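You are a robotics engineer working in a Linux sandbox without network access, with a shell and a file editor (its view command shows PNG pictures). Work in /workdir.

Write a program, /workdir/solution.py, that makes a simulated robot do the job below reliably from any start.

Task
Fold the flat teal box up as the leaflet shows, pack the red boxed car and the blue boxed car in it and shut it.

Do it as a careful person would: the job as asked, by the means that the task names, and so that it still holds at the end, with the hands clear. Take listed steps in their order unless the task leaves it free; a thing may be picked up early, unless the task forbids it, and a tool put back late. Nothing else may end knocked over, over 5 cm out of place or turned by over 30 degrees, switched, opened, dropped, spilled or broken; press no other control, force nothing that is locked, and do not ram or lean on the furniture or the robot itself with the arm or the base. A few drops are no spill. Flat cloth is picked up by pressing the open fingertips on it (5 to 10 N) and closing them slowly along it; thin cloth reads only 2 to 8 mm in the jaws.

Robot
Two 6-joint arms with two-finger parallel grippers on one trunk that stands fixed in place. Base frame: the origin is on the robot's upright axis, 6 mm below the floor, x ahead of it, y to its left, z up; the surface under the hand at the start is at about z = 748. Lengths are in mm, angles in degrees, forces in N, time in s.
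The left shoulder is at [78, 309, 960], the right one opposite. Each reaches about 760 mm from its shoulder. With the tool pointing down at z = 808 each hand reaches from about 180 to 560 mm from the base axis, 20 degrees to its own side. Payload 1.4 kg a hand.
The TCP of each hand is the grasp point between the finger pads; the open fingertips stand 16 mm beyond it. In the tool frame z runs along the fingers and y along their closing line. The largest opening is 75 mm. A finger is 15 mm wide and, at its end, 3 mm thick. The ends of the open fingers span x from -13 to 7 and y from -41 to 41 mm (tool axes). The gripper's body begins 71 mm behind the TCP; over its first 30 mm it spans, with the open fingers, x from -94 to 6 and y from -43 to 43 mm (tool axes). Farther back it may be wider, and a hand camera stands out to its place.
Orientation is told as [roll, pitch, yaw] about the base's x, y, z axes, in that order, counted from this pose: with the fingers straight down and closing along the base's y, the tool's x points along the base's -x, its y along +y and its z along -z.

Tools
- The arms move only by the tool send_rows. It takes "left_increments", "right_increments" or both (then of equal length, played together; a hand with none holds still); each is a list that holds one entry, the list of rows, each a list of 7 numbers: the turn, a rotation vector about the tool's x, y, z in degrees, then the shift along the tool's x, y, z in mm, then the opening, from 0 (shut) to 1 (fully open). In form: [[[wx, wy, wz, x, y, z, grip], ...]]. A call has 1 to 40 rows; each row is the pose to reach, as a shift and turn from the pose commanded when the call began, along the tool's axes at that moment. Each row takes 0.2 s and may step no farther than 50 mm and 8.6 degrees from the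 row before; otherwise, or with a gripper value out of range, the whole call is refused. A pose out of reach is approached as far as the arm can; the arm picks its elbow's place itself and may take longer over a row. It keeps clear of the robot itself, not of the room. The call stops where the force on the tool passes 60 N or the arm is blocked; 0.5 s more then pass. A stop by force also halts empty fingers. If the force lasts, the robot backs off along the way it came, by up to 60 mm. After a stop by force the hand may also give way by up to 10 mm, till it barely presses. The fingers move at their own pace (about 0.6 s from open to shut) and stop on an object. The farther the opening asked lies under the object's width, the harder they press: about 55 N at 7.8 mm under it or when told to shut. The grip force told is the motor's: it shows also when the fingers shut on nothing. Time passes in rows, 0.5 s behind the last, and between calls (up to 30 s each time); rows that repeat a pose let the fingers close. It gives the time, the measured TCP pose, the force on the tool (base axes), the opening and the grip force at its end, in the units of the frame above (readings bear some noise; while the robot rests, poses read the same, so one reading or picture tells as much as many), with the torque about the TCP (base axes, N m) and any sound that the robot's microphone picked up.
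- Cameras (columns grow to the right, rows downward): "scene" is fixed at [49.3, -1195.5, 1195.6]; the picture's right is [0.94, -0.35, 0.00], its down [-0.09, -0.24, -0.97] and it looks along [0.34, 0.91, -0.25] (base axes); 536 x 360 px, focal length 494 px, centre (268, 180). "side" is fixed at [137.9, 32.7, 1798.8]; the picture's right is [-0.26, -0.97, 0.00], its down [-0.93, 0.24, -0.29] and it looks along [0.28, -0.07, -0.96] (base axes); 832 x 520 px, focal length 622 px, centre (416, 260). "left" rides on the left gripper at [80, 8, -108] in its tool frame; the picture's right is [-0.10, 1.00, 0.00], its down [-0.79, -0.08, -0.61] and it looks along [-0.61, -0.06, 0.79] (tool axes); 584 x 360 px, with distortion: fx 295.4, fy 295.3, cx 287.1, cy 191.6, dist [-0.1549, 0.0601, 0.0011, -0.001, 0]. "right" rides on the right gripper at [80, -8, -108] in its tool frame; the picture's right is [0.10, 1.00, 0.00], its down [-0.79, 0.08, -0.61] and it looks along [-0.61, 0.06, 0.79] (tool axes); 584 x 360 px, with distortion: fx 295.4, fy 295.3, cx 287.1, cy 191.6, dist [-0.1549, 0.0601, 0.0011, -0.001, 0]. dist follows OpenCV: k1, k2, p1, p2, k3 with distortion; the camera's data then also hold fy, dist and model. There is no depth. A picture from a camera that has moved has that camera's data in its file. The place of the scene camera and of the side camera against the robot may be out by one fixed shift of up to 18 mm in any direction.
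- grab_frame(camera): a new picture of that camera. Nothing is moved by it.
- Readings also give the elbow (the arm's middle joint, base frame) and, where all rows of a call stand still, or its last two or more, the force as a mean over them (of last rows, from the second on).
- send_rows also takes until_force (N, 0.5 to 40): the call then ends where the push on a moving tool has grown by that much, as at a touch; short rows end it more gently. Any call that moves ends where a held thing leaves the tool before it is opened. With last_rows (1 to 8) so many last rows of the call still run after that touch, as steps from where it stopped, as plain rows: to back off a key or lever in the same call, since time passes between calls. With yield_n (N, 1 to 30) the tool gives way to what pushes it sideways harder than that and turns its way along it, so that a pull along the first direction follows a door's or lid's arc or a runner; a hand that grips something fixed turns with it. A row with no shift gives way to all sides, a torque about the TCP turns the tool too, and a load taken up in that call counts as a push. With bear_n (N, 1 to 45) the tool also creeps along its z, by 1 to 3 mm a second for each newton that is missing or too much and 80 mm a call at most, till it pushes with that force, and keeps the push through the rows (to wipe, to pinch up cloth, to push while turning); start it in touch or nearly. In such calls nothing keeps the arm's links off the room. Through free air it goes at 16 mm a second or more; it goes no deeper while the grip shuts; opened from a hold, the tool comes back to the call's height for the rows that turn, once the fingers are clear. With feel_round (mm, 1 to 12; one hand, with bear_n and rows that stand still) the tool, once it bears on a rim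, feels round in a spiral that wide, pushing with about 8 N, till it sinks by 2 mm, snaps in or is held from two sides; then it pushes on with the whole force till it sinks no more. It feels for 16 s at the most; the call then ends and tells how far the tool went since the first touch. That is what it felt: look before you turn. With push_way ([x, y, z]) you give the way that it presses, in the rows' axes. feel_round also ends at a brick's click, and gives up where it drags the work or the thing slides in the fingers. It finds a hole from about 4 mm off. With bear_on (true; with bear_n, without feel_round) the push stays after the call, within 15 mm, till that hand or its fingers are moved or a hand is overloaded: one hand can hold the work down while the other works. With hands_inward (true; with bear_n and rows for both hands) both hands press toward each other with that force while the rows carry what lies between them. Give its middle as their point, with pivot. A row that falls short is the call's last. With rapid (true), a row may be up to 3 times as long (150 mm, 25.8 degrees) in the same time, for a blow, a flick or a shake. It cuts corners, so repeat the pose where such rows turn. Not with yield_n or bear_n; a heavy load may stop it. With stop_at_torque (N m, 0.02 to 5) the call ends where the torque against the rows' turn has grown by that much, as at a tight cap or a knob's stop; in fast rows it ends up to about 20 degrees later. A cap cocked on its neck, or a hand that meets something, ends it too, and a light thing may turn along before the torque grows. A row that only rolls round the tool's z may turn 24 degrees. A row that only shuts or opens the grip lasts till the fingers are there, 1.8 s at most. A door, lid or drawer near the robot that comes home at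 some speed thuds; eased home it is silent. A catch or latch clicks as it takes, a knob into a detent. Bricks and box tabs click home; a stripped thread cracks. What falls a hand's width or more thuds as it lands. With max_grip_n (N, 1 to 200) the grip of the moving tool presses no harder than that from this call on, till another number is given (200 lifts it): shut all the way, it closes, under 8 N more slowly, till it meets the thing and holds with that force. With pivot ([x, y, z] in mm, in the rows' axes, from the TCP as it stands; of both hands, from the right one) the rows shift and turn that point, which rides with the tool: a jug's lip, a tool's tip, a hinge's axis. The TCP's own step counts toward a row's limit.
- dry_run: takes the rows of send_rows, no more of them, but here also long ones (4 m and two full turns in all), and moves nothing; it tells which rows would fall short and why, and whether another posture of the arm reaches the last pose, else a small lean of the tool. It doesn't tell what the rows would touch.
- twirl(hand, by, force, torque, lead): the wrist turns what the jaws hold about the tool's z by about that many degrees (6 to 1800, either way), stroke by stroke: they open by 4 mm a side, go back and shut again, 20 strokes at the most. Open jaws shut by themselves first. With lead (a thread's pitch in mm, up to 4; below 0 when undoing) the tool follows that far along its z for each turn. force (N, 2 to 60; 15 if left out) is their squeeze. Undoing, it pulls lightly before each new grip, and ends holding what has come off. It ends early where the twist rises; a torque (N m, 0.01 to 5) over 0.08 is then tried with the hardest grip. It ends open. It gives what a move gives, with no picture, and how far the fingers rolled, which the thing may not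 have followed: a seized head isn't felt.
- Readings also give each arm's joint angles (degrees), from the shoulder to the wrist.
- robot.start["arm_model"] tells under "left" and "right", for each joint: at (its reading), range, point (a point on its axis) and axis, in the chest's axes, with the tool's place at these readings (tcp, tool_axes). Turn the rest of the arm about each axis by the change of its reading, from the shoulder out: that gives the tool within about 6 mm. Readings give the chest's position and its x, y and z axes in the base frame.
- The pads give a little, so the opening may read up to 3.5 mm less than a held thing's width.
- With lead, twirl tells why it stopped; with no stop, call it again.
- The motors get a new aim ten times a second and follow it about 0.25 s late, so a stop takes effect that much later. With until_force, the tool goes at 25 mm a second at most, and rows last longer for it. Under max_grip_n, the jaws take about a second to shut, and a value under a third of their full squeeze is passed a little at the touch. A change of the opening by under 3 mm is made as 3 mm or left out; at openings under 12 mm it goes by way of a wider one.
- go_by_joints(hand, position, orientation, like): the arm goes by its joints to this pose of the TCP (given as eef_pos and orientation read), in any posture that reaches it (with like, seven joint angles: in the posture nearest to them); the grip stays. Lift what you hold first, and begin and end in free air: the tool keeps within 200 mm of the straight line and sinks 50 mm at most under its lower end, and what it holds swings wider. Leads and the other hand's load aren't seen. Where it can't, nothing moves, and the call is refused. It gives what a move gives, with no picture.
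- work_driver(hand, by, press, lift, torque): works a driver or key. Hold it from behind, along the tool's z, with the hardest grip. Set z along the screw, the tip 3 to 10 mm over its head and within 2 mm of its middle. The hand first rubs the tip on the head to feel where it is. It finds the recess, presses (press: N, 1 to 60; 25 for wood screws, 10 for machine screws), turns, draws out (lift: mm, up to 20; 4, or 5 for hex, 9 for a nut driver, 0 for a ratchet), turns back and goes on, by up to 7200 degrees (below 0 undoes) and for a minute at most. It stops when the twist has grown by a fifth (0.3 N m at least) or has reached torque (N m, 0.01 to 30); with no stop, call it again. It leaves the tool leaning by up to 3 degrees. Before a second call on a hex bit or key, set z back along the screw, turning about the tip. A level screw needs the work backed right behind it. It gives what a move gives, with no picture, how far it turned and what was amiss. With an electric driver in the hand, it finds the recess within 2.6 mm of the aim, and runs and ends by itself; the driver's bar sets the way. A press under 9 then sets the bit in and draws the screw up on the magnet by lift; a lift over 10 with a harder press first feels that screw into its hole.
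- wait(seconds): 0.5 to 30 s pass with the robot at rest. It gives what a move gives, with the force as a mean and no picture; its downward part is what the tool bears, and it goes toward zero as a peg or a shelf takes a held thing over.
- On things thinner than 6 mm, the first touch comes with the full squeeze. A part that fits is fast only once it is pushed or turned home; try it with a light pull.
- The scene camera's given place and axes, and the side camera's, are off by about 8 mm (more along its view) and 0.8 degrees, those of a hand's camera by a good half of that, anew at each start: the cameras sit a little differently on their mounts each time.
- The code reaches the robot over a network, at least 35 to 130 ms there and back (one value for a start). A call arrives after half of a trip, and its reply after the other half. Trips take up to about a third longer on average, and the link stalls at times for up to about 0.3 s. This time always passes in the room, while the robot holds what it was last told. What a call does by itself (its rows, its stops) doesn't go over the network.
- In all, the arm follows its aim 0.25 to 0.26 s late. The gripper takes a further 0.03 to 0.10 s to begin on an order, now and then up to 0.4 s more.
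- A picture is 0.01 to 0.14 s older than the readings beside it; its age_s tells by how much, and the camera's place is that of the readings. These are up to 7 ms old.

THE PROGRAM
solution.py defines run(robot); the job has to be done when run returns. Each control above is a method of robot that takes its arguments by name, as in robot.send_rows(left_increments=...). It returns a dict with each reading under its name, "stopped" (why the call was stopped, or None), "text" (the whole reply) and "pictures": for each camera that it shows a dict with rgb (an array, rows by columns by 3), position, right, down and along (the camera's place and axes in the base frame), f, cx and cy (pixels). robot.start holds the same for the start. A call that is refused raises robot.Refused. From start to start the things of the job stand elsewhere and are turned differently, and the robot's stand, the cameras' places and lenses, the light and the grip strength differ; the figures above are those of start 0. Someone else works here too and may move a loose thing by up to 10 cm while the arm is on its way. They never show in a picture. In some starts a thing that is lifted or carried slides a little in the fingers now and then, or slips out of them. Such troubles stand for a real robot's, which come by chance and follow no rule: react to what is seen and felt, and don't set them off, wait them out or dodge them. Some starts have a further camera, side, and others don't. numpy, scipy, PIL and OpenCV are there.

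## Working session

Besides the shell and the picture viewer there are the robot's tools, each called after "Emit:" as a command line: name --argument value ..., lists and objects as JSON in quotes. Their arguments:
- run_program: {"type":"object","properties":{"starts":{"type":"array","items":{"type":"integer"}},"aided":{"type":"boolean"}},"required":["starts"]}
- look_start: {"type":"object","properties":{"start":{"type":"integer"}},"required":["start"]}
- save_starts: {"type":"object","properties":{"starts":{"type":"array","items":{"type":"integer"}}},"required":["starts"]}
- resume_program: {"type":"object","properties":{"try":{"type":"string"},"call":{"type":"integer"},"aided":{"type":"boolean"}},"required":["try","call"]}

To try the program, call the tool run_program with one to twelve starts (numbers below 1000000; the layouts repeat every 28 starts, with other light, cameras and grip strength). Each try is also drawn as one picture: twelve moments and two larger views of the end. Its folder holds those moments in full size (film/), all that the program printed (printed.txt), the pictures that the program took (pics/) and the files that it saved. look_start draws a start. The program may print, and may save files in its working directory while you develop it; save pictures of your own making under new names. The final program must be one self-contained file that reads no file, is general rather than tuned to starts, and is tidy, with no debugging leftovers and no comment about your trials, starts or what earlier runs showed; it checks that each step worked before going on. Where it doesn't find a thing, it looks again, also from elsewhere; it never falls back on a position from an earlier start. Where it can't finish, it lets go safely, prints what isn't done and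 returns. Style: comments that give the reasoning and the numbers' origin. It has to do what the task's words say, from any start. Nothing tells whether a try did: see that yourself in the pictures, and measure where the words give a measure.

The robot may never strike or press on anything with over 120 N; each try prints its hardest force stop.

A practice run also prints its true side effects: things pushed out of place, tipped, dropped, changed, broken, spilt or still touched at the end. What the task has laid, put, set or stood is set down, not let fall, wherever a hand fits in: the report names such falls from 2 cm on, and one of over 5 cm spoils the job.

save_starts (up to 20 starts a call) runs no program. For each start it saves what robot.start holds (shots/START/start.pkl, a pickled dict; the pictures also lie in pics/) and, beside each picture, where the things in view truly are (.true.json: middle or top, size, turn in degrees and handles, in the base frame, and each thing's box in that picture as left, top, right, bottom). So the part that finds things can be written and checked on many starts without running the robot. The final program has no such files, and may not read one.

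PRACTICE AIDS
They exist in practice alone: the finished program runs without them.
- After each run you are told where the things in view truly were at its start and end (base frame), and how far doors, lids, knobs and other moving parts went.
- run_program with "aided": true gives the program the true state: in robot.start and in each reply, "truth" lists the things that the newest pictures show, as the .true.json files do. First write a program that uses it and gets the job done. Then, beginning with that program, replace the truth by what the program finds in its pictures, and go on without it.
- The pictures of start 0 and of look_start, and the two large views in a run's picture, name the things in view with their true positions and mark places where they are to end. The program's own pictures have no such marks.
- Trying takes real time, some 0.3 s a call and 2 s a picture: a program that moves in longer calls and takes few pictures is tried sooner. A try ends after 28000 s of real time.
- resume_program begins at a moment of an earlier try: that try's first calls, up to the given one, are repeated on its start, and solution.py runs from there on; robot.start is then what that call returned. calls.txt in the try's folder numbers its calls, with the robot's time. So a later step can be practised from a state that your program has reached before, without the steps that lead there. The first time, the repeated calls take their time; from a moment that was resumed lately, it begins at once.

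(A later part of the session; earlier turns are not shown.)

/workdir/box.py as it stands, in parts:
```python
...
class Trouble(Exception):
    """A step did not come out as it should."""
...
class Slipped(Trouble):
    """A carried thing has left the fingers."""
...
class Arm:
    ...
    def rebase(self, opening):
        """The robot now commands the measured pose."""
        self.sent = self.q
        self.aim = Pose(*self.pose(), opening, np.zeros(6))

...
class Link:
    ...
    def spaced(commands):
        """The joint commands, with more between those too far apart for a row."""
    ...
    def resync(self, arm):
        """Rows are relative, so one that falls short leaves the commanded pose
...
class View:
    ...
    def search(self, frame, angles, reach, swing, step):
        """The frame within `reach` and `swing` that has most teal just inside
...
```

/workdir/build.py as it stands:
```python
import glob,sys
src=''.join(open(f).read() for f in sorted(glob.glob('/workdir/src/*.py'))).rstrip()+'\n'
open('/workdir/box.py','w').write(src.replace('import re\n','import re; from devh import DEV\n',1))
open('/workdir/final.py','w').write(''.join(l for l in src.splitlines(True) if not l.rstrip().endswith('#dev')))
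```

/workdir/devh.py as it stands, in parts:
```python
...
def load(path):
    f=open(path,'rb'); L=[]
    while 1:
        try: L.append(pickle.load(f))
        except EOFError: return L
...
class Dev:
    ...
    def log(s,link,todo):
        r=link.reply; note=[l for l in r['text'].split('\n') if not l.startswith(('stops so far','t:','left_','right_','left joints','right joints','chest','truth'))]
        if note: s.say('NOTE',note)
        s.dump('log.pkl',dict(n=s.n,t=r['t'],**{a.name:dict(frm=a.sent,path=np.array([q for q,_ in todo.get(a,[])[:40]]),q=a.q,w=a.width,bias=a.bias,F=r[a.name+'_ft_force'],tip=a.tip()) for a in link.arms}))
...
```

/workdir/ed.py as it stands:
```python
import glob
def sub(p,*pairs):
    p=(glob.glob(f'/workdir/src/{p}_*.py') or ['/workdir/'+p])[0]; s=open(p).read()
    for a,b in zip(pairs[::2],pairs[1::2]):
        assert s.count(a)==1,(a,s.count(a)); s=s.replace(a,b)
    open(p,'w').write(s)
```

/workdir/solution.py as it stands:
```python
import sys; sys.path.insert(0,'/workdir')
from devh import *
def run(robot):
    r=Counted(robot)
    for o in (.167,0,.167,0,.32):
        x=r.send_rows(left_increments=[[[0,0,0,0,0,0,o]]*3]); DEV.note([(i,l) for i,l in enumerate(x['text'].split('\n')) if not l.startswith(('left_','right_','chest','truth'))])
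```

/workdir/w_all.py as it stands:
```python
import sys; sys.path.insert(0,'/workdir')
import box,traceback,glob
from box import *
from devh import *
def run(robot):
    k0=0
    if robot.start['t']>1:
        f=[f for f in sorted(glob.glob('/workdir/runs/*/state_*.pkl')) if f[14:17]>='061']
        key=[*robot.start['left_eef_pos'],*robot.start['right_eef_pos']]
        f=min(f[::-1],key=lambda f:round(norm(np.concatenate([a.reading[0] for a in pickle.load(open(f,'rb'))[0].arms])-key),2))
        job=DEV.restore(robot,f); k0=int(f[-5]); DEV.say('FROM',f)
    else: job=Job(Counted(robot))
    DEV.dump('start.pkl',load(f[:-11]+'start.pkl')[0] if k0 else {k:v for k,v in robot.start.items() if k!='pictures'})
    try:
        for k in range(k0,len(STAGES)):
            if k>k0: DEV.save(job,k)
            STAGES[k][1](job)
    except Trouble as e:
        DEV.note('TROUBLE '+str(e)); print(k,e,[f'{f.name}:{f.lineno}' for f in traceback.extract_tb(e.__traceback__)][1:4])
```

Emit:
resume_program --try "069_start102" --call 180 --aided true

```text
start 102: the program ran to its end; ended at 363 s after 5 calls; force stops 0; side effects: car box roll is still touched; picture: runs/071_start102/film.png
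truly, at the start (base frame, mm): flat teal box middle [418.0, 56.0, 733.0], turned -90.0 degrees; boxed car middle [300.0, 221.0, 746.0], turned 164.0 degrees; flat teal box inside top [420.0, 56.0, 735.0], turned -90.0 degrees; boxed car middle [359.0, -218.0, 747.0], turned 114.0 degrees; flat teal box left front ear middle [326.0, 155.0, 733.0], turned to -0.0 degrees (shut 90.0, open 0.0); flat teal box left side middle [419.0, 154.0, 733.0], turned to 0.0 degrees (shut 90.0, open 0.0); carburetor middle [288.0, -371.0, 745.0], turned -97.0 degrees; flat teal box front wall middle [327.0, 57.0, 733.0], turned to -0.0 degrees (shut 90.0, open 0.0); flat teal box wall top middle [302.0, 57.0, 733.0], turned to -0.0 degrees (shut 90.0, open 0.0); flat teal box inner wall middle [278.0, 57.0, 733.0], turned to 0.0 degrees (shut 90.0, open 0.0); finned valve cover middle [397.0, -384.0, 741.0], turned -97.0 degrees; flat teal box left back ear middle [509.0, 154.0, 733.0], turned to 0.0 degrees (shut 90.0, open 0.0); crank pulley middle [302.0, -292.0, 740.0], turned -97.0 degrees; intake manifold middle [411.0, -305.0, 745.0], turned -97.0 degrees; flat teal box back wall middle [509.0, 56.0, 733.0], turned to -0.0 degrees (shut 90.0, open 0.0); flat teal box right front ear middle [325.0, -41.0, 733.0], turned to -0.0 degrees (shut 90.0, open 0.0)
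truly, at the end (base frame, mm): flat teal box middle [406.0, 22.0, 734.0], turned -140.0 degrees; boxed car middle [493.0, 211.0, 746.0], turned 179.0 degrees; flat teal box inside top [407.0, 21.0, 735.0], turned -140.0 degrees; boxed car middle [249.0, -254.0, 748.0], turned -91.0 degrees; flat teal box wall top middle [364.0, 73.0, 777.0], turned to 77.6 degrees (shut 90.0, open 0.0); flat teal box inner wall middle [366.0, 70.0, 757.0], turned to 101.3 degrees (shut 90.0, open 0.0); flat teal box front wall middle [362.0, 75.0, 755.0], turned to 89.7 degrees (shut 90.0, open 0.0); flat teal box right front ear middle [325.0, 41.0, 756.0], turned to 89.6 degrees (shut 90.0, open 0.0); flat teal box right side middle [346.0, -27.0, 755.0], turned to 88.5 degrees (shut 90.0, open 0.0); flat teal box left side middle [465.0, 71.0, 755.0], turned to 88.5 degrees (shut 90.0, open 0.0); flat teal box right back ear middle [404.0, -97.0, 755.0], turned to -0.5 degrees (shut 90.0, open 0.0); flat teal box back wall middle [464.0, -48.0, 734.0], turned to -0.1 degrees (shut 90.0, open 0.0); flat teal box left back ear middle [530.0, 12.0, 755.0], turned to -30.7 degrees (shut 90.0, open 0.0); flat teal box lid middle [518.0, -114.0, 734.0], turned to 0.1 degrees (shut 90.0, open 0.0); flat teal box left lid wing middle [588.0, -60.0, 734.0], turned to 0.0 degrees (shut 90.0, open 0.0); flat teal box right lid wing middle [452.0, -172.0, 734.0], turned to 1.4 degrees (shut 90.0, open 0.0)
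truly, parts that move: flat teal box left front ear turns from 90 (shut) to 0 (open) degrees: -0 at the start, -0 to -0 on the way, -0 at the end; flat teal box left side turns from 90 (shut) to 0 (open) degrees: 0 at the start, 0 to 88.6 on the way, 88.5 at the end; flat teal box front wall turns from 90 (shut) to 0 (open) degrees: -0 at the start, -0 to 90.6 on the way, 89.7 at the end; flat teal box wall top turns from 90 (shut) to 0 (open) degrees: -0 at the start, -0 to 77.6 on the way, 77.6 at the end; flat teal box inner wall turns from 90 (shut) to 0 (open) degrees: 0 at the start, 0 to 120.1 on the way, 101.3 at the end; flat teal box left back ear turns from 90 (shut) to 0 (open) degrees: 0 at the start, -30.8 to 0 on the way, -30.7 at the end; flat teal box back wall turns from 90 (shut) to 0 (open) degrees: -0 at the start, -0.5 to -0 on the way, -0.1 at the end; flat teal box right front ear turns from 90 (shut) to 0 (open) degrees: -0 at the start, -0 to 89.6 on the way, 89.6 at the end
```

```bash
cd /workdir && cat runs/071*/dev.txt | cut -c1-460
```

```text
1 358s [(0, 't: 357.5'), (10, "left hand out of reach, approached as far as the arm can: row 1 (row 1: the arm can't take that pose from this posture; short by 0.0 mm and 3.0 degrees)"), (20, "left joints allow a turn about the tool's z of: [180.0, -60.0]")] <406 22 734 -51 0> FW90 IW102 LBE-31 LS88 RS88 WT69
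2 359s [(0, 't: 359.0'), (19, "left joints allow a turn about the tool's z of: [180.0, -60.0]")] <406 22 734 -51 1> IW110
3 360s [(0, 't: 360.2'), (19, "left joints allow a turn about the tool's z of: [180.0, -60.0]")] <406 22 734 -51 0> IW102 WT76
4 362s [(0, 't: 361.7'), (19, "left joints allow a turn about the tool's z of: [180.0, -60.0]")] <406 22 734 -50 1> 
5 363s [(0, 't: 363.1'), (19, "left joints allow a turn about the tool's z of: [180.0, -60.0]")] <406 22 734 -50 0> 
```

```bash
cd /workdir && grep -rh "out of reach" runs/*/printed.txt runs/*/dev.txt | grep -o "hand out of reach.*" | cut -c40-260 | sort | uniq -c | head; grep -A1 "^243 " runs/064_start15/calls.txt; tail -4 runs/064_start15/calls.txt
```

```text
      1  the arm can: row 1 (row 1: the arm can't take that pose from this posture; short by 0.0 mm and 3.0 degrees) <406 22 733 -51 0> IW99 LFE90 RS88 WT72
      1  the arm can: row 1 (row 1: the arm can't take that pose from this posture; short by 0.0 mm and 3.0 degrees) ['fold_front:1619', 'lock_tabs:1468', 'jaws:270']
      1  the arm can: row 1 (row 1: the arm can't take that pose from this posture; short by 0.0 mm and 3.0 degrees)"), (20, "left joints allow a turn about the tool's z of: [180.0, -60.0]")] <406 22 734 -51 0> FW90 IW102 LBE-31 
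      1  the arm can: row 1 (row 1: the arm can't take that pose from this posture; short by 0.0 mm and 3.0 degrees)"]
      1  the arm can: row 17 (row 17: the arm would meet the robot's body; short by 11.0 mm and 2.0 degrees)  
      1  the arm can: row 17 (row 17: the arm would meet the robot's body; short by 11.0 mm and 2.0 degrees) ['fold_back:1614', '<genexpr>:1614', 'crease:1266']
      1  the arm can: row 17 (row 17: the arm would meet the robot's body; short by 11.0 mm and 2.0 degrees)"]
      1  the arm can: row 18 (row 18: the arm would meet the robot's body; short by 5.0 mm and 1.0 degrees) <335 52 743 -65 1> BW-5 IW102 LID4
      1  the arm can: row 18 (row 18: the arm would meet the robot's body; short by 5.0 mm and 1.0 degrees) ['fold_back:1614', '<genexpr>:1614', 'crease:1266']
      1  the arm can: row 18 (row 18: the arm would meet the robot's body; short by 5.0 mm and 1.0 degrees)"]
243 495.6 s send_rows
244 500.4 s send_rows
242 493.5 s send_rows
243 495.6 s send_rows
244 500.4 s send_rows
245 501.2 s go_by_joints
```

```bash
cd /workdir && python - <<'E'
from devh import *
for r,ns in(('069_start102',range(170,183)),('066_start102',range(171,184))):
  for l in load(f'runs/{r}/log.pkl'):
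    if l['n'] in ns: d=l['left']; print(l['n'],d['F'],d['q'],d['w'],len(d['path']),(d['path'][-1] if len(d['path']) else d['frm'])-d['q'])
E
```

```text
170 [-8.7, 0.3, 7.1] [ 18.4  41.4 102.1  32.1  67.4  54.8] 40.5 3 [0.1 2.  0.3 0.  4.4 0.2]
171 [-1.2, 0.1, 6.2] [19.8 44.9 95.  41.  70.9 55.9] 34.8 3 [-0.1  2.6  0.2  0.8  4.4  0.2]
172 [-5.1, 1.2, 7.1] [21.8 52.8 80.6 57.8 76.4 58.8] 29.0 3 [-0.1  2.5  0.2  0.7  4.1  0. ]
173 [-3.6, 1.7, 3.9] [22.9 58.1 71.2 66.5 78.3 60.6] 29.0 3 [-0.   1.5 -0.  -1.9  2.4  0.4]
174 [-3.2, 0.7, 4.9] [20.7 48.9 87.8 50.5 74.1 58.3] 8.2 14 [ 0.   1.2  0.2 -3.5  1.5 -0.4]
175 [-2.9, 1.0, 3.9] [20.7 48.9 87.9 50.5 74.1 58.3] 8.2 0 [ 0.   1.2  0.1 -3.5  1.5 -0.4]
176 [-2.4, 1.6, 4.1] [20.7 48.8 87.9 50.5 74.1 58.2] 8.2 0 [ 0.   1.3  0.1 -3.5  1.5 -0.3]
177 [-3.1, 1.5, 4.4] [20.7 48.8 87.9 50.5 74.1 58.2] 8.2 0 [ 0.   1.3  0.1 -3.5  1.5 -0.3]
178 [-2.1, 0.6, 5.3] [20.7 48.9 87.8 50.5 74.1 58.1] 8.2 0 [ 0.   1.2  0.2 -3.6  1.5 -0.2]
179 [-3.0, 1.5, 3.8] [20.7 48.9 87.8 50.5 74.1 58.1] 8.2 0 [ 0.   1.2  0.2 -3.6  1.5 -0.2]
180 [-1.8, 1.2, 3.6] [20.6 48.9 87.9 50.4 74.  58.1] 8.2 0 [ 0.1  1.2  0.1 -3.4  1.6 -0.2]
181 [-1.1, -0.6, -0.2] [20.6 48.8 87.9 50.6 73.8 58.1] 12.5 3 [ 0.1  1.3  0.1 -3.6  1.8 -0.2]
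171 [1.9, 1.3, 4.9] [22.8 58.9 69.4 68.6 77.5 60.8] 28.8 3 [ 0.2  1.9 -0.2 -3.3  3.   0.9]
172 [-3.6, 2.8, 6.9] [20.7 49.  87.  52.1 73.6 58.4] 8.2 14 [ 0.2  1.9 -0.3 -4.9  2.   0.4]
173 [-4.9, 2.7, 7.3] [20.7 49.  87.  52.1 73.6 58.4] 8.2 0 [ 0.2  1.9 -0.3 -4.9  2.   0.4]
174 [-4.3, 3.0, 7.3] [20.7 49.  86.9 52.2 73.6 58.4] 8.0 0 [ 0.2  1.9 -0.3 -5.   1.9  0.4]
175 [-4.4, 2.8, 6.7] [20.7 49.  86.9 52.2 73.6 58.4] 8.0 0 [ 0.2  1.9 -0.3 -5.   1.9  0.4]
176 [-4.0, 2.3, 6.9] [20.7 49.  86.9 52.2 73.6 58.4] 8.0 0 [ 0.2  1.9 -0.3 -5.   1.9  0.4]
177 [-3.9, 3.6, 5.4] [20.7 49.1 86.9 52.3 73.6 58.4] 8.0 0 [ 0.2  1.9 -0.3 -5.   1.9  0.4]
178 [-3.2, 2.0, 4.1] [20.7 49.1 86.9 52.2 73.6 58.3] 8.0 0 [ 0.2  1.8 -0.3 -5.   2.   0.5]
179 [-7.1, 4.3, 14.9] [21.2 51.2 83.2 55.9 75.  58.9] 8.2 9 [ 0.3  3.9  0.2 -7.5  5.4  0.7]
180 [11.2, -2.1, 1.3] [20.9 49.7 85.4 53.8 74.  58.6] 8.0 5 [-0.2  0.4  1.2 -3.   0.7 -0.3]
181 [0.3, 0.8, 0.0] [20.9 49.9 85.3 54.2 73.9 58.8] 24.2 2 [-0.1  0.3  1.4 -3.3  0.8 -0.5]
182 [0.5, 0.9, 1.0] [20.9 49.9 85.3 54.1 73.8 58.8] 24.0 0 [-0.1  0.3  1.4 -3.3  0.9 -0.5]
183 [-1.3, 0.1, -1.7] [18.9 45.5 80.6 62.2 74.5 56.3] 24.5 4 [-0.2 -0.1 -0.9  0.7  0.5 -0. ]
```

```bash
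cd /workdir && python - <<'E'
from ed import sub
sub('b','''            stopped, text = self.reply['stopped'], self.reply['text']
            if 'commanded pose is now the measured' in text:
                row = re.search(r'row (\\d+)', stopped)
                for arm, rows in todo.items():
                    todo[arm] = rows[min(int(row[1]) if row else 1, len(rows)) - 1:]
                    arm.rebase(todo[arm][0][1])
                if 'held thing left' not in stopped:
                    raise Trouble(stopped)
                if loaded:
                    raise Slipped(stopped)
                todo = self.spaced(todo)    # card that folds away between the jaws ends a call too
                continue
            for arm, rows in todo.items():
                arm.sent, todo[arm] = rows[:40][-1][0], rows[40:]
            if 'hand out of reach' in text:
                for arm in todo:
                    self.resync(arm)
                raise Trouble(re.search(r'\\w+ hand out of reach.*', text)[0])
''','''            stop = re.search('.*commanded pose is now the measured|.*out of reach.*', self.reply['text'])
            if not stop:
                for arm, rows in todo.items():
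                    arm.sent, todo[arm] = rows[:40][-1][0], rows[40:]
                continue
            why, row = stop[0], re.search(r'row (\\d+)', stop[0])
            for arm, rows in todo.items():
                todo[arm] = rows[min(int(row[1]) if row else 1, len(rows)) - 1:]
                arm.rebase(todo[arm][0][1])
                if 'out of reach' in why:
                    self.resync(arm)
            if loaded and 'held thing left' in why:
                raise Slipped(why)
            # Card that folds away between the jaws ends a call too, and so may letting go under load.
            stops += 1
            if stops > 4 or not ('held thing left' in why or 'short by 0.0 mm' in why):
                raise Trouble(why)
            todo = self.spaced(todo)
''','''        options = {} if grip is None else {'max_grip_n': grip}
''','''        options, stops = {} if grip is None else {'max_grip_n': grip}, 0
''')
E
python build.py; cp w_all.py solution.py; grep -rh "now the measured" runs/*/dev.txt | grep NOTE | sed 's/.*NOTE//; s/row [0-9]*//' | sort | uniq -c
```

```text
      1  ['stopped in  (left hand): the force on the tool passed its limit at 60 N (the readings are from after the stop); the commanded pose is now the measured one']
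      8  ['stopped in  (left hand): the held thing left the tool; the commanded pose is now the measured one']
      2  ['stopped in  (right hand): the arm was blocked (hand on something outside); the commanded pose is now the measured one']
      1  ['stopped in  (right hand): the arm was blocked; the commanded pose is now the measured one']
```

Emit:
resume_program --try "066_start102" --call 116 --aided true

```text
start 102: the program ran to its end; ended at 744 s after 242 calls; force stops 0; side effects: none; picture: runs/072_start102/film.png
truly, at the start (base frame, mm): flat teal box middle [418.0, 56.0, 733.0], turned -90.0 degrees; boxed car middle [300.0, 221.0, 746.0], turned 164.0 degrees; flat teal box inside top [420.0, 56.0, 735.0], turned -90.0 degrees; boxed car middle [359.0, -218.0, 747.0], turned 114.0 degrees; flat teal box left front ear middle [326.0, 155.0, 733.0], turned to -0.0 degrees (shut 90.0, open 0.0); flat teal box left side middle [419.0, 154.0, 733.0], turned to 0.0 degrees (shut 90.0, open 0.0); carburetor middle [288.0, -371.0, 745.0], turned -97.0 degrees; flat teal box front wall middle [327.0, 57.0, 733.0], turned to -0.0 degrees (shut 90.0, open 0.0); flat teal box wall top middle [302.0, 57.0, 733.0], turned to -0.0 degrees (shut 90.0, open 0.0); flat teal box inner wall middle [278.0, 57.0, 733.0], turned to 0.0 degrees (shut 90.0, open 0.0); finned valve cover middle [397.0, -384.0, 741.0], turned -97.0 degrees; flat teal box left back ear middle [509.0, 154.0, 733.0], turned to 0.0 degrees (shut 90.0, open 0.0); crank pulley middle [302.0, -292.0, 740.0], turned -97.0 degrees; intake manifold middle [411.0, -305.0, 745.0], turned -97.0 degrees; flat teal box back wall middle [509.0, 56.0, 733.0], turned to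 -0.0 degrees (shut 90.0, open 0.0); flat teal box right front ear middle [325.0, -41.0, 733.0], turned to -0.0 degrees (shut 90.0, open 0.0)
truly, at the end (base frame, mm): flat teal box middle [322.0, 63.0, 733.0], turned -156.0 degrees; boxed car middle [351.0, 68.0, 749.0], turned 113.0 degrees; flat teal box inside top [323.0, 62.0, 735.0], turned -156.0 degrees; boxed car middle [298.0, 44.0, 749.0], turned -69.0 degrees; flat teal box wall top middle [296.0, 124.0, 777.0], turned to 81.7 degrees (shut 90.0, open 0.0); flat teal box lid flap middle [299.0, 116.0, 761.0], turned to 87.2 degrees (shut 90.0, open 0.0); flat teal box front wall middle [294.0, 127.0, 755.0], turned to 89.4 degrees (shut 90.0, open 0.0); flat teal box inner wall middle [297.0, 120.0, 756.0], turned to 97.3 degrees (shut 90.0, open 0.0); flat teal box left front ear middle [341.0, 144.0, 755.0], turned to 89.5 degrees (shut 90.0, open 0.0); flat teal box right front ear middle [250.0, 104.0, 755.0], turned to 89.5 degrees (shut 90.0, open 0.0); flat teal box lid middle [325.0, 57.0, 778.0], turned to 92.1 degrees (shut 90.0, open 0.0); flat teal box back wall middle [350.0, -1.0, 755.0], turned to 87.0 degrees (shut 90.0, open 0.0); flat teal box right back ear middle [301.0, -18.0, 755.0], turned to 89.4 degrees (shut 90.0, open 0.0); flat teal box left lid wing middle [390.0, 88.0, 761.0], turned to 90.4 degrees (shut 90.0, open 0.0); flat teal box left back ear middle [397.0, 24.0, 755.0], turned to 89.3 degrees (shut 90.0, open 0.0); flat teal box right lid wing middle [258.0, 30.0, 761.0], turned to 89.9 degrees (shut 90.0, open 0.0)
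truly, parts that move: flat teal box left front ear turns from 90 (shut) to 0 (open) degrees: -0 at the start, -30.7 to 150.8 on the way, 89.5 at the end; flat teal box left side turns from 90 (shut) to 0 (open) degrees: 0 at the start, 0 to 91.5 on the way, 89 at the end; flat teal box front wall turns from 90 (shut) to 0 (open) degrees: -0 at the start, -0 to 90.6 on the way, 89.4 at the end; flat teal box wall top turns from 90 (shut) to 0 (open) degrees: -0 at the start, -0 to 84.3 on the way, 81.7 at the end; flat teal box inner wall turns from 90 (shut) to 0 (open) degrees: 0 at the start, 0 to 121.7 on the way, 97.3 at the end; flat teal box left back ear turns from 90 (shut) to 0 (open) degrees: 0 at the start, -30.7 to 172 on the way, 89.3 at the end; flat teal box back wall turns from 90 (shut) to 0 (open) degrees: -0 at the start, -0.6 to 90.6 on the way, 87 at the end; flat teal box right front ear turns from 90 (shut) to 0 (open) degrees: -0 at the start, -0 to 145.9 on the way, 89.5 at the end
```

```bash
cd /workdir; sed -n '/ 82 61/,$p' runs/072*/dev.txt | sed 's/WT90[^ ]* IW90[^ ]*//' | cut -c1-200
```

```text
170 339s 82 61 [-40.8  25.   21.4] [-75.5  22.9  29. ] [-44.5  22.9  27. ] 29.0 g0  IW66 LFE93
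171 340s forward [-44.9  22.2  25.2] 28.8 g0  IW71
172 344s pinched [-60.7  22.4  29.7] 8.2 g41 <404 21 733 -51 0> IW122 LFE90 WT56
177 351s on [-75.6 -54.6  47.7] 0.0 g10 <404 20 735 -51 1> LS88 WT58
178 353s pressed [-73.9 -58.1  43. ] 0.0 g9  
179 355s anew [-63.1  23.7  28.6] 12.5 g3 <404 20 733 -51 0> IW98 RS88 WT70
180 356s anew [-63.9  23.7  28.4] 10.0 g50  IW104
181 358s NOTE ["left hand out of reach, approached as far as the arm can: row 1 (row 1: the arm can't take that pose from this posture; short by 0.0 mm and 4.0 degrees)"]
183 360s anew [-63.1  27.4  19.3] 13.0 g1  
184 362s anew [-64.8  27.5  19. ] 8.5 g58 <404 20 734 -51 0> IW110
186 364s let go [-73.  -58.1  41.2] 0.0 g9  IW104 WT75
187 367s locked [-52.4 -65.6  84.7] 0.0 g9  IW105 WT73
191 377s NOTE ['heard: click, click']
191 377s home [-72.9 -11.   39.4] 0.0 g10  IW96 RFE90 WT84
192 380s off [-50.3 -10.8  83.1] 0.0 g9  
193 383s SAVED 4
195 386s look l 0.95/116 [-0.7 -1.9 -1.7  0.5] 
198 391s pinched [-64.5  24.6  21.2] 8.8 g41  
199 395s carried [-63.5  24.5  22. ] 8.8 g42 <326 55 734 -66 0> 
202 400s look r 0.99/213 [-0.6 -1.9 -1.3  0.3] 
205 409s ear [ 29.7 -63.2  21.9] [ 29.5 -68.2  23.5] 0.0 g38 <325 56 734 -66 0> RBE172
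206 412s free  RBE91
208 414s look r 0.98/185 [ 1.2 -1.  -0.9  0.3]  RBE?90/91~0.6
211 418s look r 1.00/109 [-0.  -1.8 -1.1  0.5] 
214 427s ear [29.3 65.  21.7] [30.7 70.3 27. ] 0.0 g39 <326 56 734 -66 0> LBE172
215 431s free  LBE91
217 433s look r 0.95/214 [ 0.9 -1.3 -0.7  0.3]  LBE?90/91~0.5
219 439s carried [-63.8  24.1  21.8] 8.8 g42 <380 55 734 -77 0> 
222 446s look r 0.94/150 [-2.4 -1.5 -0.8  0.6] 
225 455s shut [189.5 -46.9  -7.4] 72.0 g16  
226 458s broken [188.5 -36.4  -3.3] 54.8 g0  
227 460s top 61 61 [189.  -36.   -2.5] 50.5 g0  
228 465s open [189.7 -36.4  49.5] 69.0 g0  
230 466s look r 0.91/149 [-2.1 -1.8 -0.7  0.8]  RW?11/1~2.6
233 474s shut [188.3 -40.7  -3.6] 72.8 g8 <379 55 734 -77 0> 
234 476s broken [187.6 -35.   -2. ] 64.5 g16  RW49
235 478s top 105 44 [187.8 -34.1  -2.8] 58.0 g12  RW69
236 481s over 10 [189.2 -54.5  -3.4] 42.8 g13  RW59
237 486s open [192.2 -33.1  50.7] 59.2 g0 <380 55 734 -77 0> RW34
239 487s look r 0.92/149 [-1.8 -1.  -0.8  0.5]  RW?34/34~1.5
242 495s shut [188.1 -40.2  -3.1] 71.5 g12 <379 55 734 -77 0> 
243 498s broken [188.7 -35.1  -1.6] 49.8 g8  RW86
244 499s top 104 46 [188.6 -34.6  -2.5] 34.5 g0  RW115
245 502s over 10 [189.2 -34.2  -2.9] 6.5 g7  RW172
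246 506s open [191.4 -32.   51.3] 58.0 g0  RW91
248 508s look r 0.94/144 [-1.9 -0.9 -0.8  0.5]  RW?92/91~0.7
250 513s carried [-65.3  25.5  21.6] 8.8 g42 <326 59 734 -66 0> 
253 516s look r 0.92/147 [ 1.2 -1.1 -0.6  0.4] 
256 525s shut [188.   30.2 -10.3] 68.0 g16  
257 528s broken [187.8  26.2  -8.4] 62.0 g15  LW46
258 531s top 79 55 [187.5  36.4  -4.9] 45.0 g7  LW76
259 536s open [190.1  39.4  52.9] 62.2 g0 <325 59 734 -66 0> LW39
261 537s look r 0.92/151 [ 1.3 -1.1 -0.7  0.5]  LW?39/39~1.2
264 545s shut [188.8  26.7  -4.1] 67.2 g11  
265 548s broken [188.8  20.3  -8. ] 39.5 g0  LW109
266 549s top 106 46 [188.2  19.1  -9. ] 35.5 g0  LW120
267 552s over 10 [187.8  18.8  -9.6] 6.2 g2  LW172
268 556s open [190.3  27.   52.7] 58.5 g0 <326 59 734 -66 0> LW92
270 558s look r 0.73/158 [ 1.1 -1.6 -0.7  0.8]  LW?91/92~0.8
274 564s look r 0.81/187 [-0.5 -2.5 -1.   0.6] 
277 573s shut [207.   -5.3  -8.7] 67.5 g16  
278 576s broken [203.4  -4.4  -6.7] 62.0 g16  FL44
279 579s top 77 56 [205.4   0.4  -1.3] 49.0 g10  FL80
280 583s open [206.4   0.1  48.1] 68.0 g0  FL39
282 585s look r 0.86/210 [ 0.9 -2.5 -1.   0.5]  FL?38/39~1.5
285 593s shut [198.7  -0.6  -2.3] 73.2 g9  
286 596s broken [198.1  -0.1  -1.4] 39.0 g1  FL109
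287 598s top 106 46 [195.4   0.2  -1.5] 35.2 g0  FL120
288 599s over 37 [195.1   0.3  -1.6] 31.8 g0  FL130 IW97
289 604s open [198.2  -0.9  49.8] 58.2 g0  FL68
291 606s look r 0.90/210 [ 1.5 -2.2 -1.1  0.6]  FL?68/68~1.0
294 609s look r 0.90/200 [ 0.8 -2.9 -1.4  0.4] 
296 612s tipped [-70.4  25.6  21.2] 8.8 g42 <324 61 749 -66 13> 
298 618s down [216.8  -0.6  16.9] 0.0 g41 <324 59 734 -66 1> LID8
299 624s up [ 56.9  -1.3 121.6] 0.0 g41 <324 60 734 -66 0> BW90
300 629s rest  BW38 LID1
303 632s SAVED 5
305 636s look l 0.95/146 [ 2.  -0.2  0.5  0. ]  BW?36/38~2.7
308 639s car red [493.5 215.  732.2] 0 score 0.95 err [-1.7  2.5  1.2]
310 645s gripped red [180.   0.  -0.] [-77.2 208.9   6.8] 35.0 g12 <324 59 733 -66 0> WT82
313 654s set red [-0.6 -3.7  4.4] [-0.8 27.9 11. ] 35.0 g12  
316 660s SAVED 6
319 664s car blue [ 250.5 -250.   732.2] 92 score 0.58 err [1.1 1.5 3.7]
321 670s gripped blue [272.   0.  -0.] [ 257.5 -197.     8. ] 35.5 g12  
324 680s set blue [1.3 0.3 3.4] [  8.4 -27.9  10.7] 35.5 g13  
327 686s SAVED 7
329 689s look l 0.97/189 [ 0.7 -1.7 -0.4  0.1]  BW?38/38~1.7
332 692s look r 0.83/333 [ 0.9 -2.1 -0.2  0.5] 
336 705s up [ 52.5  -1.9 147.6] 72.0 g0 <323 60 734 -67 1> BW91 LID8
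337 707s slid 52 [59.6 -0.9 94.6] 72.0 g0 <323 60 733 -66 0> LID11
338 708s 34 [44.1 -1.  88.7] 72.0 g0 <323 60 734 -66 0> LID27
340 713s arc [22.5  0.  67.4] [21.6 -0.5 68.3] 72.0 g0 <323 61 733 -66 0> LID61
341 714s shove 2.2 lag 0.4 [22.5  0.  67.4] [21.4 -0.7 68.3] 72.0 g0  
342 715s backed [-0.   0.  -0.1] [21.7 -0.7 66.8] 57.0 g0 <323 62 733 -66 0> 
345 718s 68 66 4.0 [-66.3   0.   82.2] rear [71.6 -0.3 34.1] [-67.8   0.   83. ] 0.0 g37  FL76 LID64
346 720s 68 81 4.0 [-63.    0.   78.3] rear [70.2 -0.6 34.5] [-56.6   0.2  78.8] 0.0 g38  FL102
347 722s 68 108 4.0 [-55.1   0.   74. ] rear [69.6 -0.4 34.5] [-48.5   0.1  74.9] 0.0 g38  BW88 FL117 LID67
348 723s 68 108 2.3 [-55.1   0.   74. ] rear [69.9 -0.3 34.1] [-49.7   0.1  74.5] 0.0 g38  FL115
349 724s 73 106 2.0 [-57.8   0.   63.2] rear [68.8 -0.6 31.3] [-54.1   0.5  63.9] 0.0 g38  BW86 FL108 LID74
350 726s 79 103 2.0 [-60.1   0.   50. ] rear [68.6 -0.6 30.9] [-56.7   0.6  50. ] 0.0 g38  FL105 LBE89 LID80 RBE89
351 728s eased <323 61 733 -66 0> FL91 LID82
353 730s pressed [16.8 -1.6 44.6] 70.8 g2 <322 63 733 -66 0> FL87 LID92
357 742s look l 0.77/122 [-0.  -1.1  0.4  0. ]  BW?89/87~1.2 LID?68/92~2.6
358 744s off  
```

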